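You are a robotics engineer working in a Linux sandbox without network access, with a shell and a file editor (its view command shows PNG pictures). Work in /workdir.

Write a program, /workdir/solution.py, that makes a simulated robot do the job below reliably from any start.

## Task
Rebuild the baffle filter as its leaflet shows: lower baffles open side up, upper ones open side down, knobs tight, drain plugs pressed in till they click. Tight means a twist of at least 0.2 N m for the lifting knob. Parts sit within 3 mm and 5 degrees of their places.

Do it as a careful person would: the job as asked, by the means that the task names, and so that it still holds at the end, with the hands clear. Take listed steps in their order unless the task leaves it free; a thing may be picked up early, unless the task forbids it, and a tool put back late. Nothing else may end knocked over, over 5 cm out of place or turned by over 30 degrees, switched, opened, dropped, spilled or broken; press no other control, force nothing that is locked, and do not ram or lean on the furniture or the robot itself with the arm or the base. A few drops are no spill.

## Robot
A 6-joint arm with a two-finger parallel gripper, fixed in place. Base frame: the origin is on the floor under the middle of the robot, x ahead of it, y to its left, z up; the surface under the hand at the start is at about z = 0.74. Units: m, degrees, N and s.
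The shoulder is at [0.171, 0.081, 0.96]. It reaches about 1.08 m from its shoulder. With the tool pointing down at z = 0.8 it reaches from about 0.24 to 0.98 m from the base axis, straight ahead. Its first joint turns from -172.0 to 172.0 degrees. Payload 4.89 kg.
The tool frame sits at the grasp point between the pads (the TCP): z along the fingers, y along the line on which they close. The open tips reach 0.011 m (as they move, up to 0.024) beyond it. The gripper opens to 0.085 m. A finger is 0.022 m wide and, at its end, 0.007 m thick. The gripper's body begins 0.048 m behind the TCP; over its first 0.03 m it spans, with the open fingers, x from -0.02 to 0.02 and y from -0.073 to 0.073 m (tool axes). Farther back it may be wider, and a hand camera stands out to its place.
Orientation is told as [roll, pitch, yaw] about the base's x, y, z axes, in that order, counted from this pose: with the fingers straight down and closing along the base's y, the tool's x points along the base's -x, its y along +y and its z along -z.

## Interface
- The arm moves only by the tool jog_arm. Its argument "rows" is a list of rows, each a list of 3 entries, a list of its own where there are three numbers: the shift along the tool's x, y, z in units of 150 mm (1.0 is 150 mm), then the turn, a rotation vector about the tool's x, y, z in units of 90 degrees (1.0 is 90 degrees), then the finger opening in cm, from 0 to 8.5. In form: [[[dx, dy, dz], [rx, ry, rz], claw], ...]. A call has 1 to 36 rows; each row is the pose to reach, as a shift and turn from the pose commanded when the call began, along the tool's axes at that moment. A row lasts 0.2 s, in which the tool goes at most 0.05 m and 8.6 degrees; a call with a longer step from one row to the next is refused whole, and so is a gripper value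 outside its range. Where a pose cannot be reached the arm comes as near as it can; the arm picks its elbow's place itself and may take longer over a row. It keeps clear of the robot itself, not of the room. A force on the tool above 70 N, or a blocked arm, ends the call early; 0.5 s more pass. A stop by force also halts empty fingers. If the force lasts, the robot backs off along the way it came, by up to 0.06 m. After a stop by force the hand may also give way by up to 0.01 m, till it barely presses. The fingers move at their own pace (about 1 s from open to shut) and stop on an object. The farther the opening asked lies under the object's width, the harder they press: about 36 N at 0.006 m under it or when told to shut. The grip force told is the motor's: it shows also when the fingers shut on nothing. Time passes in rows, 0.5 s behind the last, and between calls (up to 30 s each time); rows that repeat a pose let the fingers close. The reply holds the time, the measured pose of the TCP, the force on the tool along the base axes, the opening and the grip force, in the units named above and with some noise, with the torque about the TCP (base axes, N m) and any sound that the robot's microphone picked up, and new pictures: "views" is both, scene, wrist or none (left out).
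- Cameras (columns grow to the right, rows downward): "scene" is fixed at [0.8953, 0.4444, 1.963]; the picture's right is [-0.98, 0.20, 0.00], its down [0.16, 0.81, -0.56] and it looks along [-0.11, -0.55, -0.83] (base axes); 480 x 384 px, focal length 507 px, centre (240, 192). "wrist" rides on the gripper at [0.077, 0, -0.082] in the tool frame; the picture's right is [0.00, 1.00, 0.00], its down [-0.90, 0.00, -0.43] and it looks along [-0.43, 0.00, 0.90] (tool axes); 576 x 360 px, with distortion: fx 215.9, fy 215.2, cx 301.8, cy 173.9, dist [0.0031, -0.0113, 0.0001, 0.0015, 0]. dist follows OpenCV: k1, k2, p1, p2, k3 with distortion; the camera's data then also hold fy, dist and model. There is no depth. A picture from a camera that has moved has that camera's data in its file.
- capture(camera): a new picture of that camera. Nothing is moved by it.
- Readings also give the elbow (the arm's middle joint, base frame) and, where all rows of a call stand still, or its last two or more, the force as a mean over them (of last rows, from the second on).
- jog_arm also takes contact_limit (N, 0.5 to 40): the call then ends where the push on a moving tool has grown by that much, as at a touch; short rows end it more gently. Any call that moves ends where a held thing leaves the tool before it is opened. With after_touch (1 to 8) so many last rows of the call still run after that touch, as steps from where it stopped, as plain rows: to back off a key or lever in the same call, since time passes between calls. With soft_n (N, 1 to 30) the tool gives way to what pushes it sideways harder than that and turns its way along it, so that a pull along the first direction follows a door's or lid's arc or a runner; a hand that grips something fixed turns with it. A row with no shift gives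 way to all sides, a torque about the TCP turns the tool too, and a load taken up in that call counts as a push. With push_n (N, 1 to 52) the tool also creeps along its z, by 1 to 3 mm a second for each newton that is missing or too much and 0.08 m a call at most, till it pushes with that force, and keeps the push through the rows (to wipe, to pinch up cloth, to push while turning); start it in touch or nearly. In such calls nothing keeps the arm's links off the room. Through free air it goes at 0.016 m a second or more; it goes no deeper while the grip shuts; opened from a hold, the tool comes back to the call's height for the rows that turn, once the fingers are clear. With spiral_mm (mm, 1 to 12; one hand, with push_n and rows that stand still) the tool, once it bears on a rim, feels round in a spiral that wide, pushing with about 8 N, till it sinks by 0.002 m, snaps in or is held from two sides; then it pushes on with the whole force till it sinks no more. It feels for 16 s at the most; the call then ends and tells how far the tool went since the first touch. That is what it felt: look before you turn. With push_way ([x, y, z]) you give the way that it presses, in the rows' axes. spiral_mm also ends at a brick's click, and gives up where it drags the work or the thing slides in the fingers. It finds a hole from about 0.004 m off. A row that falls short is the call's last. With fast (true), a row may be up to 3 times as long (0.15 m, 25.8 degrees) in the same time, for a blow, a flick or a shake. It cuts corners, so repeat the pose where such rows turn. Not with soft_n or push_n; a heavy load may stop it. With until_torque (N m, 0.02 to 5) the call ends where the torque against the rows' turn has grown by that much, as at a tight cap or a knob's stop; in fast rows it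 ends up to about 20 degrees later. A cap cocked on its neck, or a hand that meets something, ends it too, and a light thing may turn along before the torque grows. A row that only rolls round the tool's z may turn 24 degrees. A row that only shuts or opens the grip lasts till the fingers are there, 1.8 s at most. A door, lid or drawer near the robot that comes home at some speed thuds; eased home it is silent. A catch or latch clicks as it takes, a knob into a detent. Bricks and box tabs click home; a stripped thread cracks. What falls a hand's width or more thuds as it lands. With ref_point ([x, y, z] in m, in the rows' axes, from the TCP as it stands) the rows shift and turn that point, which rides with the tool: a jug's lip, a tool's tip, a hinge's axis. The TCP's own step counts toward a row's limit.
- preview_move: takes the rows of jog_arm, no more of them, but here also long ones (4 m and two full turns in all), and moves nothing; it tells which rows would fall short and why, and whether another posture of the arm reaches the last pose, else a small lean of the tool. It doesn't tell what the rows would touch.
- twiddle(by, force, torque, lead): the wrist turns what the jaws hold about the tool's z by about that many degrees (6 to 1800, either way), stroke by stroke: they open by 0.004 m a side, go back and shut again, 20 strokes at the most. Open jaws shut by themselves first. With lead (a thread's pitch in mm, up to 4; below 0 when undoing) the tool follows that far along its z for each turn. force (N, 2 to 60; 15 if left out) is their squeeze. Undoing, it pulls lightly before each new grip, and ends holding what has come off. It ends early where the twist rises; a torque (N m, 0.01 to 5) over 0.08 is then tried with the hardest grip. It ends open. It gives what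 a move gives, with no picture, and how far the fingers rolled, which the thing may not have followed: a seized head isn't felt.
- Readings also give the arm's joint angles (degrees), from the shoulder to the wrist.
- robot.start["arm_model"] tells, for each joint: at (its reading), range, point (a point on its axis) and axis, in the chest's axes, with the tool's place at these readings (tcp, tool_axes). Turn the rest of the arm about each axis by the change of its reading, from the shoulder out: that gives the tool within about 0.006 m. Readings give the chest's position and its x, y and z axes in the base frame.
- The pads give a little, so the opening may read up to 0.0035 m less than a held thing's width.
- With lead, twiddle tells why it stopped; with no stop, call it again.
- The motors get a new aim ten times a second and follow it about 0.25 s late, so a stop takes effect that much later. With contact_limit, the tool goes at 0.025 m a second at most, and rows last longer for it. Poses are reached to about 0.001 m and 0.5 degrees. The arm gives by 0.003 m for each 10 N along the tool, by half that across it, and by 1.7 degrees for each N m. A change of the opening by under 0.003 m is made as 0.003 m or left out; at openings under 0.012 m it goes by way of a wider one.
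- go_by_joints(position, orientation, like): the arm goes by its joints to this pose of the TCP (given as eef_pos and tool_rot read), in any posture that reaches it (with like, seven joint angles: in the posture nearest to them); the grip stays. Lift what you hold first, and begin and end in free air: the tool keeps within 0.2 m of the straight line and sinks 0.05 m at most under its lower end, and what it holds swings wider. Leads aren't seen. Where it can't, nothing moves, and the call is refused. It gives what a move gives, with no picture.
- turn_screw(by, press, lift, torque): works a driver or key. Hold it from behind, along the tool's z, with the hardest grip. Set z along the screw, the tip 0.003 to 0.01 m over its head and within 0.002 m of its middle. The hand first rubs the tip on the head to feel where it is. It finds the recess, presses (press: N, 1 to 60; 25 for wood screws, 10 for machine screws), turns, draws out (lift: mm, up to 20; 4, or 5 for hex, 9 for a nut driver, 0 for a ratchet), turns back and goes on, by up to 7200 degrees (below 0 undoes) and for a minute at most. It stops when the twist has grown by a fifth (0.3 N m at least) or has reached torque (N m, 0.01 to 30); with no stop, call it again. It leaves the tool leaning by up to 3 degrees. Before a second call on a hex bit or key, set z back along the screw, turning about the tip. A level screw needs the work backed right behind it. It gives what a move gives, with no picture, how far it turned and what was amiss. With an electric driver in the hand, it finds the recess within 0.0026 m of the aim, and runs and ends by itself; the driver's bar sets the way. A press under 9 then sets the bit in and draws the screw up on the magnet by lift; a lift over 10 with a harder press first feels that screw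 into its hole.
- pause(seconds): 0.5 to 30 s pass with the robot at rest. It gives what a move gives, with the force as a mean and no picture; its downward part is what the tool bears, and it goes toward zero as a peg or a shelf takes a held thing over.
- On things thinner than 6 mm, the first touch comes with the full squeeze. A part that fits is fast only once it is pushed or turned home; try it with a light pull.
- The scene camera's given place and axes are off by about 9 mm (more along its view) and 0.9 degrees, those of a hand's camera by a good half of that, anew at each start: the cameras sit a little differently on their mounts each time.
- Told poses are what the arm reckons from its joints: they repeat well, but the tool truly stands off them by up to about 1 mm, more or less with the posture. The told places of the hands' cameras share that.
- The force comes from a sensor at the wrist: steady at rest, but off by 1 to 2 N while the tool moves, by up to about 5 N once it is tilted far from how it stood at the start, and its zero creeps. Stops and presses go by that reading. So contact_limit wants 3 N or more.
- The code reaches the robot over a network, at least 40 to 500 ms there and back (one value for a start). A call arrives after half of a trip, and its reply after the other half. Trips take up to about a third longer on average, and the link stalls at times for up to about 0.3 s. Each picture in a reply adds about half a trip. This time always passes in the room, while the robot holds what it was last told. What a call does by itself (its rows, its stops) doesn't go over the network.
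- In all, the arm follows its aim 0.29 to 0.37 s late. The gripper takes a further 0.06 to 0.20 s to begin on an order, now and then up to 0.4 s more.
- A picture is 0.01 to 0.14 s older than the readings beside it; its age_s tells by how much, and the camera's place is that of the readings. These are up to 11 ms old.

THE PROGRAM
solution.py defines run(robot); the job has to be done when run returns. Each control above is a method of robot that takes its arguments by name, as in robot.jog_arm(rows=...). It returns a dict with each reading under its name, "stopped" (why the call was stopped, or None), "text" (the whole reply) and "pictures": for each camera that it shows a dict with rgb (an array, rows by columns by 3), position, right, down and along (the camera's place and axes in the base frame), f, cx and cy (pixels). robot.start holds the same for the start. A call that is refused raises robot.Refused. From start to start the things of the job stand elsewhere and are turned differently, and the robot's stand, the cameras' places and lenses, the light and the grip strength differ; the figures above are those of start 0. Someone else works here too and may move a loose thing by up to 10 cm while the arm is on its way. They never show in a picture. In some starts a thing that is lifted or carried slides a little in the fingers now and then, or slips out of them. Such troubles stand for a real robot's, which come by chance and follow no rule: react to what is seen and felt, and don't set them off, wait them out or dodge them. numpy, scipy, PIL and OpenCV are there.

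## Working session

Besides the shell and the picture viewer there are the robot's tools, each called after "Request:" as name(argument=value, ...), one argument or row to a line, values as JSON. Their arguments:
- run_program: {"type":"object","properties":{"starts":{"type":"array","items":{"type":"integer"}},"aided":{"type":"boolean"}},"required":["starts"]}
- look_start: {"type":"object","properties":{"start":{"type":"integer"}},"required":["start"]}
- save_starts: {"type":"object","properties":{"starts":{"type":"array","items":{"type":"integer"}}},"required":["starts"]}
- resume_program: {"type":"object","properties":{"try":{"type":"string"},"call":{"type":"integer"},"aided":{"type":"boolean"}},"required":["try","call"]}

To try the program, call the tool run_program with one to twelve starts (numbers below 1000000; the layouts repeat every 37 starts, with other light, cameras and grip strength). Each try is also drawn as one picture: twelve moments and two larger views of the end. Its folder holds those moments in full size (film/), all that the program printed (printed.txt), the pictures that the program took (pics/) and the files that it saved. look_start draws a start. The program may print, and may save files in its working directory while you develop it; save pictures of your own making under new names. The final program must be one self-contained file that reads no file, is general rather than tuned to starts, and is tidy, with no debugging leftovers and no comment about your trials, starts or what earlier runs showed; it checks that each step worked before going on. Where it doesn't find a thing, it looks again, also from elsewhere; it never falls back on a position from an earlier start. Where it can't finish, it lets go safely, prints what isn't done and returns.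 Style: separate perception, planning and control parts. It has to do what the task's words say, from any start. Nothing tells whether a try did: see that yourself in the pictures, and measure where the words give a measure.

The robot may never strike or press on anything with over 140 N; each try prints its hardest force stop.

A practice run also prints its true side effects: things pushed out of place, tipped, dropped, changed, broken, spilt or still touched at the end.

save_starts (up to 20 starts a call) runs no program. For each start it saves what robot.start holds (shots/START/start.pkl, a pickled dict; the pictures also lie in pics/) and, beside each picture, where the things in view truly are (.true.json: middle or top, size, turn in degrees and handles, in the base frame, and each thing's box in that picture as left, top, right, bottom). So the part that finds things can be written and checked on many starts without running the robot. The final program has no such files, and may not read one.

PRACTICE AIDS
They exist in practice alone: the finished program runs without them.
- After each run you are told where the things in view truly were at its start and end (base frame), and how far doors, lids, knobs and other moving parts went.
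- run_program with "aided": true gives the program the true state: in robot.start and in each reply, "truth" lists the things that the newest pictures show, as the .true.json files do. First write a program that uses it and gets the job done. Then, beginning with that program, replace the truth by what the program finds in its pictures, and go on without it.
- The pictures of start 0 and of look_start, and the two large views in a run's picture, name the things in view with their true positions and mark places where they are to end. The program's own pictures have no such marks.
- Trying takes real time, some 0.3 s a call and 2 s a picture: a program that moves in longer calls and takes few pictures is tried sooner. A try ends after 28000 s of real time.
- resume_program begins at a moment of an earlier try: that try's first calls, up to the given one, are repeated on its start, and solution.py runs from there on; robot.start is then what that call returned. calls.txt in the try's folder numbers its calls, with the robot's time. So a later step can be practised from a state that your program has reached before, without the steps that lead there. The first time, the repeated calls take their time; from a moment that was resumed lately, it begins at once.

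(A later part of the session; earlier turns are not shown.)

```bash
cd /workdir && cat src/a_* src/b_*
```

```text
"""Rebuilds the baffle filter: lower baffles, upper baffles, keeper bars, knobs, plugs.

The file has five parts:
  Geometry    rigid poses and the shapes of the parts, the bench and the hand
  Perception  finding the bench, the frame and the parts by fitting their edges to pictures
  Planning    reach, clearance, grasps, places to set a part down and ways between them
  Control     the calls to the robot
  Job         the steps of the leaflet, each checked before the next

Lengths are in metres and angles in degrees; shapes are drawn in millimetres.
A pose is a 4 x 4 matrix in the base frame unless its name says otherwise.
"""
from collections import Counter, defaultdict, namedtuple
from contextlib import suppress
from copy import copy
from dataclasses import dataclass, replace
from functools import cached_property, lru_cache, partial
from itertools import product

import cv2
import numpy as np
from scipy.optimize import linprog
from scipy.spatial import ConvexHull
from scipy.spatial.transform import Rotation

# =====================================================================================
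# Geometry
# =====================================================================================

MM = 0.001
UP = np.array([0.0, 0.0, 1.0])
FINGERS_DOWN = np.diag([-1.0, 1.0, -1.0, 1.0])


def make_pose(position=(0, 0, 0), axes=np.eye(3)):
    """A pose, or a stack of poses, from positions and axes."""
    position, axes = np.asarray(position, float), np.asarray(axes, float)
    pose = np.zeros(np.broadcast_shapes(position.shape[:-1], axes.shape[:-2]) + (4, 4))
    pose[..., :3, :3], pose[..., :3, 3], pose[..., 3, 3] = axes, position, 1
    return pose


def shift(x=0.0, y=0.0, z=0.0):
    return make_pose(np.stack(np.broadcast_arrays(x, y, z), -1))


def spin(axis, degrees):
    vector = np.multiply.outer(degrees, np.eye(3)["xyz".index(axis)])
    return make_pose(axes=Rotation.from_rotvec(vector, degrees=True).as_matrix())


def inverse(pose):
    return np.linalg.inv(pose)


def carry(pose, points):
    """Points given in a pose's own axes, told in the axes that the pose is given in."""
    return np.asarray(points) @ pose[:3, :3].T + pose[:3, 3]


def unit(vectors):
    return vectors / np.maximum(np.linalg.norm(vectors, axis=-1, keepdims=True), 1e-12)


def dot(a, b):
    return (a * b).sum(-1)


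def angle_between(a, b):
    return np.degrees(np.arccos(np.clip(dot(unit(a), unit(b)), -1, 1)))


def distance(a, b):
    return np.linalg.norm(a[..., :3, 3] - b[..., :3, 3], axis=-1)


def turn_between(a, b):
    cosine = (np.einsum("...ij,...ij", a[..., :3, :3], b[..., :3, :3]) - 1) / 2
    return np.degrees(np.arccos(np.clip(cosine, -1, 1)))


def heading(pose):
    """The direction of a pose's x axis about the vertical."""
    return np.degrees(np.arctan2(pose[1, 0], pose[0, 0]))


def tool_pose(reading):
    axes = Rotation.from_euler("xyz", reading["tool_rot"], degrees=True).as_matrix()
    return make_pose(reading["eef_pos"], axes) @ FINGERS_DOWN


def nudged(pose, step):
    """The pose shifted by step[:3] and turned about its origin by step[3:] (radians)."""
    return make_pose(pose[:3, 3] + step[:3], Rotation.from_rotvec(step[3:]).as_matrix() @ pose[:3, :3])


def raised(pose, height):
    return shift(z=height) @ pose


def step_between(start, goal):
    """The step that nudges one pose into another."""
    turn = Rotation.from_matrix(goal[:3, :3] @ start[:3, :3].T).as_rotvec()
    return np.r_[goal[:3, 3] - start[:3, 3], turn]


def aligning(a, b):
    """The least rotation that brings direction a onto direction b."""
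    return Rotation.from_rotvec(unit(np.cross(a, b)) * angle_between(a, b), degrees=True).as_matrix()


def level_grid(xs, ys):
    """Points that span a level rectangle."""
    return np.array([(x, y, 0) for x in np.linspace(*xs, 11) for y in np.linspace(*ys, 11)])


def box(x0, x1, y0, y1, z0, z1):
    return np.array(list(product((x0, x1), (y0, y1), (z0, z1))), float)


def turned(profile, x=0.0, y=0.0, sides=20):
    """Corners of a body turned about an upright axis, from its (radius, height) profile."""
    angles = np.arange(sides) * 2 * np.pi / sides
    return np.array([(x + r * np.cos(a), y + r * np.sin(a), z) for r, z in profile for a in angles])


def with_twins(solids):
    """The solids and their copies, half a turn about z."""
    return [np.array(solid, float) * sign for solid in solids for sign in ((1, 1, 1), (-1, -1, 1))]


class Shape:
    """A union of convex solids, with sample points along the edges that a camera can see.

    Holes are drawn as solids too; they show their rim and hide nothing.
    """

    def __init__(self, solids, holes=(), spacing=1.5):
        pieces = [self._sample(np.asarray(corners) * MM, spacing * MM) for corners in (*solids, *holes)]
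        bodies = pieces[:len(solids)]
        self.corners = [np.asarray(corners) * MM for corners in solids]
        self.outlines = [np.vstack([corners, edges[:, 0]]) for corners, (_, edges) in zip(self.corners, bodies)]
        self.planes = np.vstack([planes for planes, _ in bodies]).astype(np.float32)
        self.first_planes = np.cumsum([0] + [len(planes) for planes, _ in bodies[:-1]])
        edges = [edges[~self._flush(edges)] for _, edges in bodies]
        for _, rim in pieces[len(solids):]:
            edges.append(rim[(np.abs(rim[:, 2:, 2]) > 0.99).any(1)])
        self.points, self.tangents, self.normals_a, self.normals_b = np.vstack(edges).transpose(1, 0, 2)
        self.creased = dot(self.normals_a, self.normals_b) < 0.85
        self.size = np.ptp(np.vstack(self.corners), axis=0)

    @staticmethod
    def _sample(corners, spacing):
        """The faces of a convex solid, and (point, tangent, normal, normal) along its edges."""
        hull = ConvexHull(corners)
        face = (hull.equations[:, :3] @ hull.equations[:, :3].T > 0.9995).argmax(1)
        samples = []
        for i, neighbours in enumerate(hull.neighbors):
            for opposite, j in enumerate(neighbours):
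                if j > i and face[i] != face[j]:
                    a, b = corners[np.delete(hull.simplices[i], opposite)]
                    count = max(1, round((np.linalg.norm(b - a) / spacing) ** 0.7))
                    rest = (unit(b - a), hull.equations[i, :3], hull.equations[j, :3])
                    samples += [(a + (b - a) * (k + 0.5) / count, *rest) for k in range(count)]
        return hull.equations[np.unique(face)], np.array(samples)

    def _flush(self, edges):
        """Which edge samples lie where two solids run smoothly into each other."""
        points, _, a, b = edges.transpose(1, 0, 2)
        flush = np.zeros(len(points), bool)
        for normal, other in ((a, b), (b, a)):
            outward = unit(other - normal * dot(normal, other)[:, None]) * 0.2 * MM
            above = points + normal * 0.05 * MM
            flush |= self.contains(above - outward) & ~self.contains(above + outward)
        return flush

    def apart(self, a, b):
        """How far the shape's points lie from themselves in two poses, at the most."""
        return np.linalg.norm(carry(a, self.points) - carry(b, self.points), axis=1).max()

    def contains(self, points):
        heights = points @ self.planes[:, :3].T + self.planes[:, 3]
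        return (np.maximum.reduceat(heights, self.first_planes, axis=1) < 0).any(1)

    def hides(self, points, eye):
        """Which points this shape hides from the eye; both are in the shape's own axes."""
        normals, offsets = self.planes[:, :3].T, self.planes[:, 3] + 0.03 * MM
        near = (points + unit(eye - points) * 0.3 * MM).astype(np.float32) @ normals + offsets
        fall = near - (eye.astype(np.float32) @ normals + offsets)
        crossing = near / np.where(np.abs(fall) < 1e-9, 1e-9, fall)
        enters = np.maximum.reduceat(np.where(fall > -1e-9, crossing, 0), self.first_planes, axis=1)
        leaves = np.minimum.reduceat(np.where(fall > -1e-9, 1, crossing), self.first_planes, axis=1)
        return (np.maximum(enters, 0) < np.minimum(leaves, 1)).any(1)

    def visible(self, eye):
        """Indices of the edge samples that show as outlines or creases from the eye."""
        a, b = (dot(eye - self.points, normals) > 0 for normals in (self.normals_a, self.normals_b))
        index = np.flatnonzero((a != b) | (self.creased & a))
        return index[~self.hides(self.points[index], eye)]


def frame_shape():
    """The frame: x along it, y across it, z up from its underside."""
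    solids = [
        [(x, y, z) for x in (-164, 164) for y, z in ((86, 0), (102, 0), (102, 28), (88, 28), (86, 24))],
        box(-130.6, 130.6, 66, 86, 0, 6),
        [(x, y, z) for y in (-86, 86) for x, z in ((130.6, 0), (135, 0), (135, 22), (132.6, 22), (130.6, 16.5))],
        box(160.6, 164, -86, 86, 0, 22),
        box(135, 160.6, -86, 86, 0, 3),
        turned([(9.15, 3), (9.15, 22)], x=147.4),
        turned([(2.95, 28), (2.95, 50)], y=94, sides=10),
    ]
    for x in (-110, 110):
        solids.append(turned([(2.9, 28), (2.9, 40), (1.9, 42)], x, 94, sides=10))
    for x in range(-92, 93, 46):
        post, tab = ((7.15, 6), (7.15, 20), (5.15, 26)), ((2.7, 26), (1.3, 32))
        for start, profile in ((72, post), (79, tab)):
            solids.append([(x + side * w, y, z) for side in (-1, 1) for y in (start, 86) for w, z in profile])
    return Shape(with_twins(solids), with_twins([turned([(5.45, 19), (5.45, 22)], x=147.4)]), spacing=2.5)


FRAME = frame_shape()

# The bench: x toward the leaflet, y to the left, z up from the middle of the mat's top.
MAT_SIZE = np.array([359, 878]) * MM
MAT_THICKNESS = 10 * MM
TABLE_HEIGHT = 0.74
TABLE_FRONT, BACK_WALL, RIGHT_WALL, TABLE_LEFT = -0.44, 0.374, -0.62, 0.60
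TABLE_MIDDLE = np.array([TABLE_FRONT + BACK_WALL, RIGHT_WALL + TABLE_LEFT]) / 2
TABLE_SIZE = np.array([BACK_WALL - TABLE_FRONT, TABLE_LEFT - RIGHT_WALL])
MAT = Shape([box(-179.5, 179.5, -439, 439, -10, 0)])
HOLDERS = Shape([turned([(2.5, 0), (2.5, 9)], 148.5, y, sides=8) for y in (-226, -276)]
                + [turned([(7.5, 0), (7.5, 12)], 148.5, y, sides=12) for y in (-336, -386)])
LEAFLET_FOOT, LEAFLET_SIDE, LEAFLET_SLOPE = 0.192, 0.213, 1.83
LEAFLET = Shape([[(x, y, z) for y in (-215, 215) for x, z in ((192, -10), (335, 260), (374, 260), (374, -10))]], spacing=9)

Kind = namedtuple("Kind", "name count colour round shape")

# Each part has its origin where it is held, and z up as it finally sits; a baffle opens toward z.
BAFFLE = Kind("baffle", 11, "pale", False, Shape(
    with_twins([box(-85, 85, 13.7, 15, -7, 7), box(-85, 85, 3.25, 13.7, -7, -5.7)])
    + [box(-77, 77, -3.25, 3.25, -7, -5.7)]))
BAR = Kind("keeper bar", 2, "dull", False, Shape(
    [box(-128, 128, -14.8, 14.8, -5.4, 5.4)],
    [turned([(3.65, 2), (3.65, 5.4)], x, 7.7, sides=16) for x in (-110, 0, 110)]))
KNOB = Kind("knob", 2, "dark", True, Shape(
    [turned([(11, -8.5), (13.7, -6), (13.7, 6), (11, 9)]), turned([(6.3, -18), (6.3, -8.5)])],
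    [turned([(3.4, -18), (3.4, -15)], sides=16)]))
PLUG = Kind("drain plug", 2, "red", True, Shape(
    [turned([(7.9, -6.1), (7.9, 6.1)]), turned([(2.9, -15.2), (4.2, -13), (4.2, -6.1)])]))
MAY_GLARE = (BAR, KNOB)    # these look pale where they mirror a lamp


@dataclass(eq=False)
class Thing:
    """Something with a shape at a pose. A loose part also keeps the views that it was measured in."""
    shape: Shape
    pose: np.ndarray
    kind: Kind = None
    views: tuple = ()

    @property
    def position(self):
        return self.pose[:3, 3]

    def hides(self, points, eye):
        into = inverse(self.pose)
        return self.shape.hides(carry(into, points), carry(into, eye))


FULLY_OPEN = 85 * MM


def tip_depth(opening):
    """How far the fingertips stand out beyond the TCP at this opening."""
    return np.sqrt(0.0575 ** 2 - (opening / 2 - 0.0057) ** 2) - 0.033


def finger_solids(opening):
    """Pads and linkages of both fingers in the tool's axes (mm)."""
    face, tip = opening / 2 / MM, tip_depth(opening) / MM
    swing = np.arcsin(0.037 / 0.0575) - np.arcsin((opening / 2 - 0.0057) / 0.0575)
    knuckle = np.array([30.6 + 31.5 * np.cos(swing), -87.3 + 31.5 * np.sin(swing)])

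    def slab(half_width, outline):
        return [(x, y, z) for x in (-half_width, half_width) for y, z in outline]

    return with_twins([
        box(-11, 11, face, face + 7.5, tip - 37.5, tip),
        slab(11, [(face + 7.5, tip - 16), (face + 13, tip - 22), (face + 15, tip - 40), (face, tip - 40)]),
        slab(14, [(face + 2, tip - 39), (face + 28, tip - 45), (knuckle[0] + 8, knuckle[1] + 3),
                  (knuckle[0] + 6, knuckle[1] - 8), (25, -90)]),
        slab(19.5, [(face + 1, tip - 43), (face + 12, tip - 39), (20, -80), (7, -76)]),
    ])


PALM = [turned([(34, -62), (41, -92), (41, -185)], sides=16)]
KNUCKLES = [box(-20, 20, -22, 22, -90, -48)]
HAND_CAMERA = [box(56, 108, -24, 24, -118, -68), box(35, 70, -10, 10, -128, -95)]
HAND_BLOCK = [box(-66, -35, -20, 20, -132, -84)]


@lru_cache(maxsize=None)
def hand_shape(opening_mm):
    return Shape(finger_solids(opening_mm * MM) + PALM, spacing=6)


# =====================================================================================
# Perception
# =====================================================================================

MAT_WARMTH, WOOD_WARMTH = -0.66, 0.52    # log(red / blue) of mat and table; the parts are near 0


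def told_camera(picture):
    left, _, right = np.linalg.svd(np.stack([picture[axis] for axis in ("right", "down", "along")], 1))
    return make_pose(picture["position"], left @ right)


class View:
    """A picture with the pose of its camera. A wrist view also knows the hand in front of the lens.

    `casts` are the least and the most colour cast that the camera may have.
    """

    def __init__(self, picture, camera, hand=None, casts=(-1, 1)):
        self.rgb, self.camera, self.hand, self.casts = picture["rgb"], camera, hand, casts
        self.focal = np.array([picture["f"], picture.get("fy", picture["f"])])
        self.centre = np.array([picture["cx"], picture["cy"]]) - 0.5
        self.distortion = np.array(picture.get("dist", np.zeros(5)), float)
        self.hand_margin, self.taken = 4, np.zeros(self.rgb.shape[:2], np.float32)

    @property
    def eye(self):
        return self.camera[:3, 3]

    def move_camera(self, camera, hand_margin=4):
        self.camera, self.hand_margin = camera, hand_margin
        self.__dict__.pop("clear", None)

    def project(self, points):
        """Pixels of points in the base frame; what the lens cannot see lands far outside."""
        local = (points - self.eye) @ self.camera[:3, :3]
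        depth = np.maximum(local[..., 2], 1e-4)
        x, y = local[..., 0] / depth, local[..., 1] / depth
        k1, k2, p1, p2, k3 = self.distortion
        r2 = x * x + y * y
        inner = np.minimum(r2, 3.5)
        gain = 1 + inner * (k1 + inner * (k2 + inner * k3))
        u = x * gain + 2 * p1 * x * y * inner / np.maximum(r2, 1e-12) + p2 * (inner + 2 * np.minimum(x * x, 3.5))
        v = y * gain + 2 * p2 * x * y * inner / np.maximum(r2, 1e-12) + p1 * (inner + 2 * np.minimum(y * y, 3.5))
        return np.clip(np.stack([u, v], -1) * self.focal + self.centre, -5000, 5000)

    def sample(self, image, pixels):
        """An image of this view's size, read at a table of pixels."""
        pixels = pixels.astype(np.float32)
        return cv2.remap(image, pixels[..., 0], pixels[..., 1], cv2.INTER_LINEAR)

    def shows(self, pixels):
        """Which pixels lie inside the picture and clear of the hand."""
        return self.sample(self.clear, pixels[None])[0] > 0.99 if len(pixels) else np.zeros(0, bool)

    def without(self, things):
        """The same view, with the edges of these things marked as taken so that no other thing is matched to them."""
        taken = np.zeros(self.taken.shape, np.uint8)
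        for thing in things:
            _, pixels, along = edges_in_sight(self, thing.shape, thing.pose, [other for other in things if other is not thing])
            strokes = np.round(np.stack([pixels - 4 * along, pixels + 4 * along], 1) * 8).astype(np.int32)
            cv2.polylines(taken, list(strokes), False, 1, thickness=2, shift=3)
        view = copy(self)
        view.taken = taken.astype(np.float32)
        return view

    def cover(self, solids, grow=0):
        """The mask of convex solids, each given by points on it."""
        mask = np.zeros(self.rgb.shape[:2], np.uint8)
        for points in solids:
            points = points[(points - self.eye) @ self.camera[:3, 2] > 5 * MM]
            if len(points) > 2:
                hull = cv2.convexHull(np.round(self.project(points) * 8).astype(np.int32))
                cv2.fillConvexPoly(mask, hull, 1, shift=3)
        disc = cv2.getStructuringElement(cv2.MORPH_ELLIPSE, (2 * grow + 1, 2 * grow + 1))
        return cv2.dilate(mask, disc) > 0

    def silhouette(self, things, grow=0):
        return self.cover([carry(thing.pose, outline) for thing in things for outline in thing.shape.outlines], grow)

    @cached_property
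    def clear(self):
        clear = np.zeros(self.rgb.shape[:2], np.float32)
        clear[3:-3, 3:-3] = 1
        if self.hand is not None:
            clear[self.silhouette([self.hand], self.hand_margin)] = 0
        return clear

    @cached_property
    def smooth(self):
        """The picture on a scale that gives dark and bright edges a like weight."""
        return 10 * np.sqrt(cv2.GaussianBlur(self.rgb.astype(np.float32), (0, 0), 0.7) + 10)

    @cached_property
    def grain(self):
        slope = np.linalg.norm(self.smooth[:, 1:] - self.smooth[:, :-1], axis=2)
        return float(np.median(slope))

    @cached_property
    def slopes(self):
        """Products xx, 2xy and yy of the picture's slopes, in units of its grain."""
        x, y = (cv2.Sobel(self.smooth, -1, *order, scale=1 / 8 / self.grain) for order in ((1, 0), (0, 1)))
        return np.dstack([dot(x, x), 2 * dot(x, y), dot(y, y)])

    @cached_property
    def logs(self):
        return np.log(cv2.GaussianBlur(self.rgb.astype(np.float32), (0, 0), 0.9) + 6)

    @cached_property
    def warmth(self):
        """Red over blue with the colour cast taken out: -1 on the mat, 0 on grey, 1 on the table."""
        warmth = self.logs[..., 0] - self.logs[..., 2]
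        few = warmth[::4, ::4]
        casts = np.r_[few[few < MAT_WARMTH / 2] - MAT_WARMTH, few[few > WOOD_WARMTH / 2] - WOOD_WARMTH, 0]
        warmth = warmth - np.clip(np.median(casts), *self.casts)
        return warmth / np.where(warmth < 0, -MAT_WARMTH, WOOD_WARMTH)

    def cast_on(self, thing):
        """The colour cast as a grey thing shows it on its brighter half, which mirrors the ground the least."""
        logs = self.logs[self.silhouette([thing]) & (self.clear > 0)]
        red, _, blue = logs[logs.mean(1) >= np.median(logs.mean(1))].T
        return np.median(red - blue)

    @cached_property
    def grey(self):
        """How surely each pixel is neither mat nor table (0 to 1)."""
        return np.clip((0.7 - np.abs(self.warmth)) / 0.35, 0, 1)

    @cached_property
    def red(self):
        """How surely each pixel is red (0 to 1)."""
        red, green, blue = self.logs.transpose(2, 0, 1)
        return np.clip((red - green - np.abs(green - blue) - 0.15) / 0.3, 0, 1)

    @cached_property
    def contrast(self):
        """How much brighter each pixel is than the mat or table around it (log)."""
        light, ground = self.logs.mean(2), (1 - self.grey) * self.clear + 1e-4
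        return light - cv2.blur(light * ground, (61, 61)) / cv2.blur(ground, (61, 61))

    @cached_property
    def solid_grey(self):
        """Grey without the thin seam between mat and table."""
        return cv2.morphologyEx(self.grey, cv2.MORPH_OPEN, np.ones((5, 5), np.uint8))

    @cached_property
    def pale(self):
        return self.solid_grey * np.clip((self.contrast + 0.45) / 0.25, 0, 1)

    def darker_than(self, contrast):
        """How surely each pixel is a grey under this contrast, or too dark to have a colour."""
        grey = self.solid_grey * np.clip((contrast - self.contrast) / 0.25, 0, 1)
        return np.maximum(grey, np.clip((-self.contrast - 0.25) / 0.6, 0, 1)) * (1 - self.red)

    @cached_property
    def dull(self):
        return self.darker_than(0.85)

    @cached_property
    def dark(self):
        return self.darker_than(0.5)


# Edge samples of a shape (own axes) with the picture edges found next to them.
Matches = namedtuple("Matches", "points pixels normals strength")

# What is known of a pose beforehand: spreads of shift and turn along the given axes.
Prior = namedtuple("Prior", "pose axes shift turn")


def edges_in_sight(view, shape, pose, blockers):
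    """The edge samples that the view shows (own axes), their pixels and their directions in the picture."""
    index = shape.visible(carry(inverse(pose), view.eye))
    points = carry(pose, shape.points[index])
    pixels = view.project(points)
    along = view.project(points + shape.tangents[index] @ pose[:3, :3].T * 0.1 * MM) - pixels
    free = view.sample(view.taken, pixels[None])[0] < 0.5 if len(pixels) else True
    keep = np.flatnonzero(view.shows(pixels) & free & (np.linalg.norm(along, axis=1) > 0.01))
    for thing in blockers if len(keep) else ():
        keep = keep[~thing.hides(points[keep], view.eye)]
    return shape.points[index[keep]], pixels[keep], unit(along[keep])


def edge_scores(view, shape, pose, poses, blockers=(), groups=None):
    """For each of the poses near `pose`, how much picture edge lies under the shape's edges (0 to 1).

    `groups` sorts edge samples into groups that are to count alike.
    """
    points, _, along = edges_in_sight(view, shape, pose, blockers)
    if not len(points):
        return np.zeros(len(poses))
    every = len(points) // 400 + 1
    points, (x, y) = points[::every], along[::every].T
    pixels = view.project(points @ poses[:, :3, :3].transpose(0, 2, 1) + poses[:, None, :3, 3])
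    across = np.sqrt(np.abs(dot(view.sample(view.slopes, pixels), np.stack([y * y, -x * y, x * x], -1))))
    members = [np.ones(len(points))] if groups is None else groups(points)
    return np.mean([across / (across + 3) @ group / (group.sum() + 2) for group in members], axis=0)


def slide(view, shape, pose, span, stride, yaws=(0,), blockers=()):
    """The pose, shifted and turned in the level plane, that has the most picture edges under its own."""
    steps = np.arange(-(span // stride), span // stride + 1) * stride
    poses = np.array([nudged(pose, np.array([0, 0, 0, 0, 0, yaw])) for yaw in np.radians(yaws)])
    poses = (shift(steps[:, None], steps).reshape(-1, 1, 4, 4) @ poses).reshape(-1, 4, 4)
    scores = edge_scores(view, shape, pose, poses, blockers)
    return poses[scores.argmax()] if scores.any() else pose


def match_edges(view, shape, pose, reach, blockers=()):
    """For each edge sample in sight, the most likely picture edge within reach (pixels) across it."""
    points, pixels, along = edges_in_sight(view, shape, pose, blockers)
    normals = along[:, ::-1] * (-1, 1)
    if not len(points):
        return Matches(points, pixels, normals, np.zeros(0))
    offsets = np.arange(-reach - 1, reach + 1.01, 0.5)
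    across = pixels[:, None] + offsets[:, None] * normals[:, None]
    profile = sum(view.sample(view.smooth, across + side * along[:, None]) for side in (-1, 0, 1)) / 3
    slope = np.linalg.norm(profile[:, 2:] - profile[:, :-2], axis=2) / view.grain
    offsets, inner = offsets[2:-2], slope[:, 1:-1]
    peaks = (inner >= slope[:, :-2]) & (inner > slope[:, 2:])
    merit = peaks * np.sqrt(inner) * np.exp(-(offsets / reach) ** 2)
    best, rows = merit.argmax(1), np.arange(len(points))
    before, peak, after = (slope[rows, best + k] for k in range(3))
    found = offsets[best] + 0.25 * np.clip((before - after) / np.minimum(before - 2 * peak + after, -1e-6), -1, 1)
    strength = np.clip((peak - 1.3) / 2, 0, 1) * (merit.max(1) > 0)
    return Matches(points, pixels + normals * found[:, None], normals, strength)


def edge_misses(view, matches, pose):
    """How far (pixels) each sample lies off its edge, and how that changes as the sample shifts."""
    points = carry(pose, matches.points)
    misses = dot(view.project(points) - matches.pixels, matches.normals)
    local = (points - view.eye) @ view.camera[:3, :3]
    pull = matches.normals * view.focal / local[:, 2:]
    slopes = np.c_[pull, -dot(pull, local[:, :2]) / local[:, 2]] @ view.camera[:3, :3].T
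    return points, misses, slopes


def robust_weights(matches, misses, reach):
    return matches.strength / (1 + (3 * misses / reach) ** 2)


def prior_information(prior):
    axes = np.kron(np.eye(2), prior.axes)
    return axes @ np.diag(np.r_[np.array(prior.shift) * MM, np.radians(prior.turn)] ** -2.0) @ axes.T


def fit_pose(shape, views, prior, reaches=(4, 2.5, 1.5), blockers=(), start=None):
    """The pose that lays the shape's edges onto the pictures' edges."""
    pose, information = prior.pose if start is None else start, prior_information(prior)
    for reach in reaches:
        found = [(view, match_edges(view, shape, pose, reach, blockers)) for view in views]
        for _ in range(3):
            normal, pull = information.copy(), information @ step_between(pose, prior.pose)
            for view, matches in found:
                points, misses, slopes = edge_misses(view, matches, pose)
                rows = np.c_[slopes, np.cross(points - pose[:3, 3], slopes)]
                weighted = rows.T * robust_weights(matches, misses, reach)
                normal, pull = normal + weighted @ rows, pull - weighted @ misses
            pose = nudged(pose, np.linalg.solve(normal, pull))
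    return pose


def edge_support(view, shape, pose, blockers=()):
    """The edge samples in sight (own axes) and how well a picture edge bears each one out (0 to 1)."""
    matches = match_edges(view, shape, pose, 2, blockers)
    misses = edge_misses(view, matches, pose)[1]
    return matches.points, matches.strength * np.exp(-(misses / 1.1) ** 2)


class TopView:
    """A view redrawn as a map of one level plane."""

    def __init__(self, view, centre, half_size, cell):
        self.view, self.centre, self.cell = view, centre, cell
        x, y = (np.arange(-half, half, cell) for half in half_size)
        self.local = np.stack(np.broadcast_arrays(x[None], y[:, None], 0.0), -1)
        self.points = carry(centre, self.local)
        self.pixels = view.project(self.points)
        self.seen = self.draw(view.clear) > 0.99

    def draw(self, image):
        return self.view.sample(image.astype(np.float32), self.pixels)

    def rectangle(self, size, yaw, radius):
        """A rectangle about the middle of a square stamp."""
        offsets = np.arange(-radius, radius + 1) * self.cell
        cos, sin = np.cos(np.radians(yaw)), np.sin(np.radians(yaw))
        along, across = offsets * cos + offsets[:, None] * sin, offsets[:, None] * cos - offsets * sin
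        inside = np.minimum(size[0] / 2 - np.abs(along), size[1] / 2 - np.abs(across))
        return np.clip(inside / self.cell + 0.5, 0, 1).astype(np.float32)

    def search(self, evidence, layers, yaws):
        """Best score and yaw, cell by cell, of a stamp made of nested (size, weight) rectangles.

        Each weight is spread over the part of its rectangle that the one before leaves free.
        """
        radius = int(np.hypot(*layers[-1][0]) / 2 / self.cell) + 1
        best, best_yaw = np.full(evidence.shape, -np.inf), np.zeros(evidence.shape)
        for yaw in yaws:
            stamp, inner = 0, 0
            for size, weight in layers:
                outer = self.rectangle(size, yaw, radius)
                stamp, inner = stamp + (outer - inner) * weight / (outer - inner).sum(), outer
            score = cv2.filter2D(evidence.astype(np.float32), -1, stamp, borderType=cv2.BORDER_CONSTANT)
            best_yaw[score > best] = yaw
            best = np.maximum(best, score)
        return best, best_yaw

    def best_pose(self, scores, yaws):
        cell = np.unravel_index(scores.argmax(), scores.shape)
        return self.centre @ shift(*self.local[cell]) @ spin("z", yaws[cell])

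    def best_poses(self, scores, yaws, spacing, count, least):
        """So many of the best poses that score at least so much and lie this far apart along their own axes."""
        poses = []
        while len(poses) < count and scores.max() > least:
            poses.append(self.best_pose(scores, yaws))
            scores = scores * (np.abs(carry(inverse(poses[-1]), self.points)[..., :2]) > spacing).any(2)
        return poses
```

```bash
cd /workdir && cat src/c_* src/d_*
```

```text
LEVEL = np.eye(3)


def level_prior(pose, height=0.05):
    """The prior for something that lies flat at a known height, anywhere near."""
    return Prior(pose, LEVEL, (50, 50, height), (0.01, 0.01, 10))


def mean_support(views, shape, pose, blockers=()):
    support = np.concatenate([edge_support(view, shape, pose, blockers)[1] for view in views])
    return support.mean() if len(support) >= 12 else 0.0


def best_of(fits):
    """The best of some (score, pose) pairs."""
    return max(fits, key=lambda fit: fit[0])


def twin_nearest(pose, like):
    return pose if pose[:3, 0] @ like[:3, 0] > 0 else pose @ spin("z", 180)


def find_bench(views, near, half_size, yaws):
    """The bench's pose from the blue mat, or None; its x points away from the robot."""
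    maps = [TopView(view, near, half_size, 6 * MM) for view in views]
    blue = np.clip(sum(top.draw(-top.view.warmth) * top.seen for top in maps), -1, 1)
    scores, best_yaws = maps[0].search(blue, [(MAT_SIZE, 1), (MAT_SIZE + 0.07, -1)], yaws)
    if scores.max() < 0.5:
        return None
    bench = maps[0].best_pose(scores, best_yaws)
    bench = fit_pose(MAT, views, level_prior(bench), (10, 6, 4, 2.5, 1.5))
    return bench if bench[:3, 0] @ bench[:3, 3] > 0 else bench @ spin("z", 180)


def find_frame(view, bench, shape=FRAME, like=None, blockers=()):
    """The frame's pose from its grey ring, or None.

    `like` is its earlier pose. At the first sighting there is none, and the pose takes up the camera's error.
    """
    top = TopView(view, bench @ shift(z=14 * MM), (0.36, 0.42), 3 * MM)
    layers = [((0.250, 0.125), -0.3), ((0.328, 0.204), 1), ((0.362, 0.238), -0.7)]
    scores, yaws = top.search((top.draw(view.grey) - 0.4) * top.seen, layers, range(0, 180, 3))
    rough = top.best_pose(scores, yaws) @ shift(z=-14 * MM)
    rough = rough if like is None else twin_nearest(rough, like)
    fits = []
    for nearer in (-0.05, -0.025, 0, 0.025, 0.05) if like is None else (0,):
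        pose = shift(*(view.eye - rough[:3, 3]) * nearer) @ rough
        pose = slide(view, shape, pose, 18 * MM, 2 * MM, (-3, -1.5, 0, 1.5, 3), blockers)
        prior = Prior(pose, LEVEL, (50, 50, 10), (1, 1, 10)) if like is None else level_prior(pose)
        pose = fit_pose(shape, [view], prior, (4, 3, 2, 1.5), blockers)
        fits.append((mean_support([view], shape, pose, blockers), pose))
    support, pose = best_of(fits)
    return pose if support > 0.48 else None


class WristCamera:
    """Turns replies into views, and measures how the camera really sits on the hand and tints its pictures."""

    def __init__(self, start):
        self.told_mount = inverse(tool_pose(start)) @ told_camera(start["pictures"]["wrist"])
        self.mount, self.casts, self.calibrated = self.told_mount, (-1, 1), False
        self.lens = View(start["pictures"]["wrist"], self.told_mount, Thing(hand_shape(FULLY_OPEN / MM), np.eye(4)))

    def view(self, reply):
        picture = reply["pictures"]["wrist"]
        tool = make_pose(reply["eef_pos"], (told_camera(picture) @ inverse(self.told_mount))[:3, :3])
        hand = Thing(hand_shape(round(reply["gripper_width"] / MM)), tool)
        view = View(picture, tool @ self.mount, hand, self.casts)
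        view.hand_margin = 2 if self.calibrated else 20
        return view

    def calibrate(self, views, sightings):
        """Fit the mount and the frame's pose to views of the frame; sightings are its poses view by view."""
        first = sightings[0]
        twins = [twin_nearest(pose, first) for pose in sightings]
        frame = shift(first[0, 3], first[1, 3], TABLE_HEIGHT + MAT_THICKNESS) @ spin("z", heading(first))
        priors = (level_prior(frame, height=0.3), Prior(self.told_mount, LEVEL, (8, 8, 8), (0.7, 0.7, 0.7)))
        information = np.zeros((12, 12))
        information[:6, :6], information[6:, 6:] = map(prior_information, priors)
        found = [match_edges(view, FRAME, pose, 1.5) for view, pose in zip(views, twins)]
        alone = [mean_support([view], FRAME, pose) for view, pose in zip(views, twins)]
        for reach in (60, 20, 6, 2.5, 1.5, 1.5):
            if reach < 3:
                found = [match_edges(view, FRAME, frame, reach) for view in views]
            for _ in range(2):
                normal = information.copy()
                pull = information @ np.r_[step_between(frame, priors[0].pose), step_between(self.mount, self.told_mount)]
                for view, matches in zip(views, found):
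                    points, misses, slopes = edge_misses(view, matches, frame)
                    tool_axes = view.hand.pose[:3, :3]
                    rows = np.c_[slopes, np.cross(points - frame[:3, 3], slopes),
                                 -slopes @ tool_axes, -np.cross(points - view.eye, slopes) @ tool_axes]
                    weighted = rows.T * robust_weights(matches, misses, reach)
                    normal, pull = normal + weighted @ rows, pull - weighted @ misses
                step = np.linalg.solve(normal, pull)
                frame, self.mount = nudged(frame, step[:6]), nudged(self.mount, step[6:])
                for view in views:
                    view.move_camera(view.hand.pose @ self.mount)
        self.calibrated = all(mean_support([view], FRAME, frame) > best - 0.07 for view, best in zip(views, alone))
        if not self.calibrated:
            return None
        self.casts = np.median([view.cast_on(Thing(FRAME, frame)) for view in views]) + (-0.04, 0.16)
        return frame


def settled(ground, shape, pose):
    """The pose lowered and tipped on the ground till its middle sinks no further."""
    for limit in (0.3, 0.2, 0.05):
        arms = shape.points @ pose[:3, :3].T
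        arms = arms[arms[:, 2] < np.percentile(arms[:, 2], 60)]
        gaps = arms[:, 2] + pose[2, 3] - ground.height_under(arms + pose[:3, 3])
        lifts = np.c_[np.ones(len(arms)), arms[:, 1], -arms[:, 0]]
        rise, *tip = linprog([1, 0, 0], -lifts, gaps, bounds=[(None, None), (-limit, limit), (-limit, limit)]).x
        pose = nudged(pose, np.array([0, 0, rise, *tip, 0]))
        if np.abs(tip).max() < 0.01:
            break
    return pose


def ways_to_lie(kind, yaw):
    """The orientations in which a part can rest on a level top."""
    if kind.round:
        lying = [spin("z", turn) @ spin("y", tilt) for turn in range(0, 360, 24) for tilt in (90, 72, 108)]
        return [np.eye(4), spin("x", 180), *lying]
    if kind is BAR:
        return [spin("z", yaw), spin("z", yaw + 180)]
    return [spin("z", yaw) @ spin("x", roll) for roll in (0, 180, 90, -90)]


def distinct(poses):
    kept = []
    for pose in poses:
        if all(abs(pose[2, 3] - other[2, 3]) > 1.5 * MM or distance(pose, other) > 10 * MM or turn_between(pose, other) > 4
               for other in kept):
            kept.append(pose)
    return kept


def balances(ground, shape, pose):
    """Whether a long part touches the ground about its middle, so that it may lie level over a step."""
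    points = carry(pose, shape.points[np.abs(shape.points[:, 0]) < 25 * MM])
    return abs((points[:, 2] - ground.height_under(points)).min()) < 2 * MM


# How well a picture bears a part out: a score, the share of its edges found and the share of its colour.
Likeness = namedtuple("Likeness", "score edges colour")


def in_sight(view, part):
    """The share of a part that lies inside the picture and clear of the hand."""
    return view.shows(view.project(carry(part.pose, part.shape.points))).mean()


def sharpness(view, part):
    """Pixels for each millimetre of level ground at the part."""
    ray = view.eye - part.position
    return view.focal[0] * MM * ray[2] / dot(ray, ray)


def hollowness(view, baffle):
    """From -1 for a baffle whose top is shaded evenly from side to side, as its back is, to 1 for a trough."""
    x, y = np.meshgrid(np.linspace(-0.07, 0.07, 36), np.linspace(-0.01, 0.01, 21), indexing="ij")
    top = np.sign(baffle.pose[2, 2]) * baffle.shape.size[2] / 2
    pixels = view.project(carry(baffle.pose, np.dstack([x, y, np.full_like(x, top)])))
    pixels = pixels[view.shows(pixels.reshape(-1, 2)).reshape(x.shape).all(1)]
    light = view.sample(view.rgb.astype(np.float32), pixels).mean(2) if len(pixels) else np.zeros((0, 1))
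    light = light[np.median(light, axis=1) < 235]
    if len(light) < 8:
        return 0.0
    profile = np.median(np.log(light + 6), axis=0)
    unevenness = np.std(profile - np.polyval(np.polyfit(y[0], profile, 1), y[0]))
    return np.clip(np.log2(unevenness / 0.009 + 1e-6), -1, 1)


def coloured_area(view, part):
    """Where a picture should have the part's own colour; the sides of long parts mirror the ground."""
    if part.kind.round:
        return view.silhouette([part])
    corners = carry(part.pose, box(-0.5, 0.5, -0.5, 0.5, -0.5, 0.5) * part.shape.size)
    upward = part.pose[:3, 1 + np.abs(part.pose[2, 1:3]).argmax()]
    return view.cover([corners[(corners - part.position) @ upward * upward[2] > 0]]) & view.silhouette([part])


def spread_out(view, points):
    """Weights by which points that fall on one spot of the picture count only once."""
    _, cell, crowd = np.unique(np.floor(view.project(points) / 2) @ (1, 4096), return_inverse=True, return_counts=True)
    return 1 / crowd[cell]


def likeness(view, part, blockers=(), backdrop=False):
    """`backdrop` masks known things; the right colour there says nothing for the part, though a wrong one speaks against it."""
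    points, support = edge_support(view, part.shape, part.pose, blockers)
    inside = coloured_area(view, part) & (view.clear > 0)
    if len(points) < 8 or not inside.any():
        return Likeness(0, 0, 0)
    colour = getattr(view, part.kind.colour)[inside]
    telling = np.minimum(colour - 0.5, (inside & np.logical_not(backdrop))[inside])
    score = (support - 0.35) @ spread_out(view, carry(part.pose, points)) + 0.15 * telling.sum()
    if part.kind is BAFFLE:
        upward = part.pose[2, 2]
        score += 25 * hollowness(view, part) * np.sign(upward) if abs(upward) > 0.5 else -25
    return Likeness(score, support.mean(), colour.mean())


def plausible(like):
    return like.edges > 0.45 and like.colour > 0.55 or like.edges > 0.37 and like.colour > 0.85


def on_table(bench, part):
    """Whether a part lies clear of the table's free edges, where the floor behind may pass for one."""
    x, y, _ = carry(inverse(bench), part.position)
    return x > TABLE_FRONT + 0.04 and y < TABLE_LEFT - 0.04


def glares(view, part):
    """Whether a part that should look dark may be mirroring a lamp: it is grey all over, if not dark."""
    inside = coloured_area(view, part) & (view.clear > 0)
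    return part.kind in MAY_GLARE and np.maximum(view.grey, view.dull)[inside].mean() > 0.7


def resting_prior(kind, pose, uneven):
    if kind.round:
        axis = pose[:3, 2]
        at_rest = axis * (UP if abs(axis[2]) > 0.7 else 1 - UP)
        if uneven or angle_between(axis, at_rest) > 11:
            return Prior(pose, LEVEL, (10, 10, 0.6), (5, 5, 30))
        return Prior(make_pose(pose[:3, 3], aligning(axis, at_rest) @ pose[:3, :3]), LEVEL, (10, 10, 0.6), (0.8, 0.8, 30))
    if uneven:
        return Prior(pose, pose[:3, :3], (20, 20, 0.5), (1, 0.4, 10))
    return Prior(pose, LEVEL, (20, 20, 0.1), (0.05, 0.05, 10))


def identify(kind, views, spot, ground, blockers, earlier=()):
    """The part, resting as it best fits the views, that the first of them shows at a spot or in an earlier pose."""
    view, shape = views[0], kind.shape
    ray = spot[:3, 3] - view.eye
    heights = ground.height_under(carry(spot, shape.points * ((2, 2, 1) if kind.round else (1.1, 1.5, 1))))
    low, high = heights.min(), min(heights.max(), ground.bench[2, 3] + 0.045)
    uneven = high - low > 2 * MM
    backdrops = [kind is not PLUG and each.silhouette(blockers) for each in views]

    def on_level(way, level):
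        heights = shape.points @ way[2, :3]
        shown = 0 if kind.round else heights.max()
        along = (level - heights.min() + shown - view.eye[2]) / ray[2]
        return make_pose(view.eye + ray * along - UP * shown, way[:3, :3])

    def slid(pose):
        return slide(view, shape, pose, 5 * MM, MM, (0,) if kind.round else (-2, 0, 2))

    def best(poses, count):
        def score(pose):
            part = Thing(shape, pose, kind)
            return sum(likeness(each, part, blockers, backdrop).score for each, backdrop in zip(views, backdrops))
        return sorted(poses, key=score)[-count:]

    def slid_along(pose):
        return slid(best([pose @ shift(x * MM) for x in range(-64, 65, 8)], 1)[0])

    guesses = best([slid(on_level(way, (low + high) / 2)) for way in ways_to_lie(kind, heading(spot))], 5)
    if not kind.round:
        guesses.append(slid_along(guesses[-1]))
    if uneven:
        nudges = [shift(x * 3 * MM, y * 3 * MM) for x, y in ((1, 0), (-1, 0), (0, 1), (0, -1))]
        levels = [shift(*ray * (level - (low + high) / 2) / ray[2])
                  for level in np.linspace(low, high, 2 + int((high - low) / 0.015))]
        tipped = [settled(ground, shape, nudge @ level @ guess) for guess, level, nudge in product(guesses, levels, nudges)]
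        balanced = [] if kind.round else [pose for pose in levels[-1] @ np.array(guesses) if balances(ground, shape, pose)]
        guesses = best([slid(pose) for pose in distinct(tipped + balanced)], 8)

    def fitted(pose):
        return fit_pose(shape, views, resting_prior(kind, pose, uneven), (3, 2, 1.5), blockers)

    fits = best(map(fitted, [*guesses, *earlier]), 1)
    if uneven and not kind.round:
        fits = best([*fits, fitted(slid_along(fits[0]))], 1)
    if kind is BAFFLE:
        fits += [fitted(start) for pose in (fits[0], fits[0] @ spin("x", 180)) for start in (pose, slid(pose))]
    pose = best(fits, 1)[0]
    if kind.round:
        pose = fitted(pose)
    elif uneven and shape.apart(pose, resting := settled(ground, shape, pose)) < 2.5 * MM:
        pose = fit_pose(shape, views, resting_prior(kind, resting, False), (2, 1.5), blockers)
    return Thing(shape, pose, kind, tuple(views))


def spots_of(kind, view, bench, explained):
    """Level poses at which the picture has a patch of the part's colour and size, the best first."""
    height, cell = (9 * MM, 2 * MM) if kind.round else (12 * MM, 3 * MM)
    top = TopView(view, bench @ shift(*TABLE_MIDDLE, height), TABLE_SIZE / 2 - 8 * MM, cell)
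    open_ground = top.seen & (top.draw(explained) < 0.5) & (np.linalg.norm(top.points - view.eye, axis=2) < 0.55)
    evidence = (top.draw(getattr(view, kind.colour)) - 0.3) * open_ground
    size = kind.shape.size[:2]
    if kind.round:
        scores, yaws = top.search(evidence, [(size * 0.8, 1), (size * 1.5, 0), (size * 2.2, -0.8)], [0])
    else:
        scores, yaws = top.search(evidence, [(size, 1), (size + 0.02, -0.5)], range(0, 180, 4))
    return top.best_poses(scores, yaws, size * 0.8, kind.count + 2, 0.45)


def strays_of(kind, view, bench, near):
    """Level poses near a point at which the picture has the part's outline, or a plug's colour, on any ground."""
    middle = carry(inverse(bench), near)
    strength = np.sqrt(view.slopes[..., 0] + view.slopes[..., 2])
    image = view.red - 0.3 if kind is PLUG else (strength / (strength + 4) - 0.3) * (1 - view.taken)
    size, spots = kind.shape.size[:2], []
    layers, turns = [(size - 7 * MM, -0.5), (size + 4 * MM, 1), (size + 14 * MM, -0.3)], range(0, 180, 2)
    if kind.round:
        layers, turns = [(size * 1.1, 1), (size * 1.8, -0.5)], [0]
    for height in (16 * MM, 38 * MM):
        top = TopView(view, bench @ shift(*middle[:2], height), (0.26, 0.26), 1.5 * MM)
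        scores, yaws = top.search(top.draw(image) * top.seen, layers, turns)
        spots += top.best_poses(scores, yaws, size * 0.3, 3, 0.03)
    return spots


def shows_through(view, part, things):
    """How well the view bears out the edges of other things that the part would hide if it were there (0 to 1)."""
    inside = cv2.erode(view.silhouette([part]).astype(np.float32), np.ones((3, 3), np.uint8))
    hidden = [np.zeros(6)]
    for thing in things:
        points, support = edge_support(view, thing.shape, thing.pose, [other for other in things if other is not thing])
        if len(points):
            points = carry(thing.pose, points)
            hidden.append(support[part.hides(points, view.eye) & (view.sample(inside, view.project(points)[None])[0] > 0.5)])
    return np.concatenate(hidden).mean()


def stretches(kind, points):
    """Edge samples in groups: those at either end of a long part, and the rest."""
    ends = np.sign(points[:, 0]) * (np.abs(points[:, 0]) > kind.shape.size[0] / 2 - 9 * MM) * (not kind.round)
    return [ends == side for side in ((0,) if kind.round else (-1, 0, 1))]


def held_support(view, kind, pose):
    """How well a view bears out a part in the jaws: its edges, each end as much as the middle, and its colour."""
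    points, support = edge_support(view, kind.shape, pose)
    groups = [group * spread_out(view, carry(pose, points)) for group in stretches(kind, points)]
    colour = getattr(view, kind.colour)[view.silhouette([Thing(kind.shape, pose)]) & (view.clear > 0)]
    edges = np.mean([(support @ group + 2) / (group.sum() + 5) for group in groups])
    return edges * (0.5 + colour.sum() / (2 * colour.size + 1))


def measure_held(view, kind, held):
    """The pose of the part in the jaws, in the tool's axes, when it was last at `held`; and its edge support.

    The pads let it slide and pivot only in their own plane. One picture does not tell how far away a small
    part is, so that is left as it was.
    """
    tool, shape = view.hand.pose, kind.shape
    pads = tool @ shift(z=0.02)
    if kind.round:
        x, _, z = held[:3, 3] - carry(inverse(tool), view.eye)
        pads = tool @ shift(*held[:3, 3]) @ spin("y", np.degrees(np.arctan2(x, z)))

    def best(pose, xs=(0,), zs=(0,), pitches=(0,)):
        x, z, pitch = np.array(list(product(xs, zs, pitches))).T
        poses = pads @ shift(x * MM, 0, z * MM) @ spin("y", pitch) @ inverse(pads) @ pose
        return poses[edge_scores(view, shape, pose, poses, groups=partial(stretches, kind)).argmax()]

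    def fitted(start, doubt):
        prior = Prior(start, pads[:3, :3], (1, 0.3, 0.05 if kind.round else 0.5), (0.5, 1.5, 0.3))
        pose = fit_pose(shape, [view], prior, (2.5, 1.5, 1.5))
        return held_support(view, kind, pose) - doubt, pose

    if kind.round:
        fits = [fitted(tool @ held, 0)]
        fits += [fitted(best(tool @ held, np.arange(-9, 9.1, 0.5), pitches=[pitch]), 0.04 + abs(pitch) / 250)
                 for pitch in range(-25, 26, 5)]
    else:
        fits = [fitted(tool @ held @ spin("x", roll), abs(roll) / 400) for roll in range(-10, 11, 5)]
        start = best_of(fits)[1]
        fits += [fitted(best(start, range(-10, 11), range(-2, 10), np.arange(-1.5, 2) + pitch), 0.03 + abs(pitch) / 300)
                 for pitch in range(-12, 13, 4)]
        for middle in range(-90, 91, 20) if best_of(fits)[0] < 0.5 else ():
            far = pads @ shift(middle * MM) @ inverse(pads) @ fits[2][1]
            fits.append(fitted(best(far, range(-10, 11), pitches=range(-6, 7)), 0.1))
    pose = best_of(fits)[1]
    return nudged(held, step_between(held, inverse(tool) @ pose) * (1, 0, 1, 0, 1, 0)), held_support(view, kind, pose)


class Stock:
    """What is known of the bench: the frame, the seats that are filled and the parts that lie loose."""

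    def __init__(self, bench, frame):
        self.bench, self.frame = bench, Thing(FRAME, frame)
        self.loose, self.filled, self.stray = [], [], None

    @property
    def assembly(self):
        """The frame and the parts that are in it."""
        return [self.frame] + [Thing(seat.kind.shape, self.frame.pose @ seat.poses[0]) for seat in self.filled]

    def terrain(self, without=None):
        others = [part for part in self.loose if part is not without]
        return Terrain(self.bench, [Thing(HOLDERS, self.bench), *self.assembly, *others])

    def holds(self, seat):
        return any(seat is other for other in self.filled)

    def count(self, kind):
        return sum(each.kind is kind for each in self.loose + self.filled)

    def doubt(self, kind):
        """A part of this kind is missed: have those known measured anew, and forget kinds of which too many are known."""
        self.loose = [part for part in self.loose if self.count(part.kind) <= part.kind.count]
        for part in self.loose:
            if part.kind is kind:
                part.views = ()

    def suited(self, seat):
        """The loose parts that can fill a seat; a baffle has to lie the right way up for it."""
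        upward = seat.poses[0, 2, 2]
        return [part for part in self.loose if part.kind is seat.kind and (part.kind.round or part.pose[2, 2] * upward > 0.5)]

    def track_frame(self, view, held=()):
        """Fit the frame anew where it was last seen. Tells whether it is still there."""
        blockers = [*self.assembly[1:], *held]
        fits = []
        for start in (self.frame.pose, slide(view, FRAME, self.frame.pose, 6 * MM, 1.5 * MM, (-1, 0, 1), blockers)):
            prior = Prior(self.frame.pose, LEVEL, (2, 2, 0.2), (0.05, 0.05, 0.5))
            pose = fit_pose(FRAME, [view], prior, (3, 2, 1.5), blockers, start)
            fits.append((mean_support([view], FRAME, pose, blockers) - 0.03 * len(fits), pose))
        support, pose = best_of(fits)
        if support > 0.4:
            self.frame.pose = shift(pose[0, 3], pose[1, 3], self.frame.pose[2, 3]) @ spin("z", heading(pose))
        return support > 0.4

    def refind_frame(self, view, held=()):
        """Look for the frame, with what is in it, all over the mat. Tells whether it was found."""
        into_frame = inverse(self.frame.pose)
        whole = Shape([carry(into_frame @ thing.pose, corners) / MM for thing in self.assembly
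                       for corners in thing.shape.corners], spacing=2.5)
        pose = find_frame(view, self.bench, whole, self.frame.pose, held)
        if pose is not None:
            self.frame.pose = pose
        return pose is not None

    def shows_seated(self, views, seat, height=0):
        """Whether the views show a part in this seat, or standing this much above it."""
        kind, blockers = seat.kind, [thing for thing, other in zip(self.assembly, [None, *self.filled]) if other is not seat]
        place = raised(self.frame.pose @ seat.poses[0], height)
        pose = fit_pose(kind.shape, views, Prior(place, LEVEL, (0.7, 0.7, 2), (2, 2, 1)), (4, 3, 2, 1.5), blockers)
        part = Thing(kind.shape, pose, kind)
        like, hidden = likeness(views[0], part, blockers), shows_through(views[0].without([part]), part, blockers)
        coloured = like.colour > 0.5 or kind in MAY_GLARE
        in_place = kind.shape.apart(pose, place) < max(4.5 * MM, seat.play)
        return coloured and in_place and like.edges > max(0.47, hidden + seat.lead)

    def shows_filled(self, views, seat):
        """Whether the views show a part in this seat, fast or not yet."""
        return any(self.shows_seated(views, seat, height) for height in sorted({seat.rest, 0}, reverse=True))

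    def may_be_caught(self, part):
        """Whether a part has strayed or lies against one of the mat's holders."""
        gaps = carry(part.pose, part.shape.points)[:, None] - carry(self.bench, HOLDERS.points[::5])
        return part is self.stray or np.linalg.norm(gaps, axis=2).min() < 8 * MM

    def beside(self, part):
        """What a part may lie on or behind: the assembly and, if it has strayed, the other loose parts."""
        return self.assembly + [other for other in self.loose if part is self.stray and other is not part]

    def well_measured(self, part):
        """A part needs two views from different sides, unless it is long and lies flat on even ground."""
        heights = Terrain(self.bench, self.beside(part)).height_under(carry(part.pose, part.shape.points))
        flat = not part.kind.round and np.ptp(heights) < 2 * MM and abs(part.pose[2, 2]) > np.cos(np.radians(1.5))
        sights = np.array([view.eye for view in part.views] or [UP]) - part.position
        return flat or angle_between(sights, sights[0]).max() > 15

    def measure(self, part, view):
        """Fit a loose part anew where it was last seen. Tells whether it is still there."""
        top, blockers = 0 if part.kind.round else part.shape.size[2] / 2, self.beside(part)
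        spot, ground = make_pose(part.position + UP * top) @ spin("z", heading(part.pose)), Terrain(self.bench, blockers)
        view = view.without(blockers) if part is self.stray else view
        fits = [identify(part.kind, views, spot, ground, blockers, [part.pose]) for views in ([view], [view, *part.views[:3]])]
        alone, joint = (likeness(view, fit, blockers) for fit in fits)
        fit, like = (fits[1], joint) if joint.edges > alone.edges - 0.15 else (fits[0], alone)
        there = plausible(like) or like.edges > 0.55 and glares(view, fit)
        if there:
            part.pose, part.views = fit.pose, fit.views
        return there or likeness(view, part, blockers).edges > 0.8

    def drop_doubles(self, view, target):
        """Of loose parts that take up the same room, keep the target or else the one that the view bears out best."""
        def doubled(part):
            others = [other for other in self.loose if other.kind is part.kind and other is not part]
            return any(distance(other.pose, part.pose) < 0.75 * part.shape.size.min() for other in others)

        for part in sorted(filter(doubled, self.loose), key=lambda part: (part is target, likeness(view, part).edges)):
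            if doubled(part):
                self.loose.remove(part)

    def update(self, view, target=None):
        """Take in a view: check the parts that it should show, measure the target, add parts that are new."""
        blockers = self.assembly
        for part in list(self.loose):
            sharper = sharpness(view, part) / max((sharpness(earlier, part) for earlier in part.views), default=0.1)
            due = in_sight(view, part) > 0.8 and sharper > 0.6 and (
                sharper > 1.15 or not plausible(likeness(view, part, blockers)))
            if (due or part is target) and not self.measure(part, view):
                self.loose.remove(part)
        explained = view.silhouette([Thing(LEAFLET, self.bench), *blockers, *self.loose], 1)
        ground = Terrain(self.bench, blockers)
        for rivals in ((BAR, BAFFLE), (KNOB,), (PLUG,)):
            parts = [identify(kind, [view], spot, ground, blockers)
                     for kind in rivals for spot in spots_of(kind, view, self.bench, explained)]
            likes = {part: likeness(view, part, blockers) for part in parts if on_table(self.bench, part)}
            for part in sorted(likes, key=lambda part: -likes[part].score * likes[part].edges):
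                outline = view.silhouette([part], 1)
                if plausible(likes[part]) and explained[outline].mean() < 0.45:
                    explained = explained | outline
                    if in_sight(view, part) > (0.9 if part.kind.round else 0.65) and sharpness(view, part) > 0.35:
                        self.loose.append(part)
        self.drop_doubles(view, target)

    def find_stray(self, kind, view, near):
        """Look for a part that lies on the frame or on other parts, by the edges that nothing known accounts for."""
        known = self.assembly + self.loose
        ground, rest = Terrain(self.bench, known), view.without([*known, Thing(MAT, self.bench)])
        rest.taken[view.silhouette([Thing(LEAFLET, self.bench)], 1)] = 1
        parts = [identify(kind, [rest], spot, ground, known) for spot in strays_of(kind, rest, self.bench, near)]
        likes = {part: likeness(rest, part, known) for part in parts
                 if in_sight(view, part) > 0.65 and on_table(self.bench, part)}
        parts = [part for part, like in likes.items() if like.edges > 0.45 and like.colour > 0.5
                 and all(distance(part.pose, thing.pose) > 5 * MM for thing in known[1:])
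                 and shows_through(view, part, known) < 0.35]
        if parts:
            self.stray = max(parts, key=lambda part: likes[part].score)
            self.loose.append(self.stray)
```

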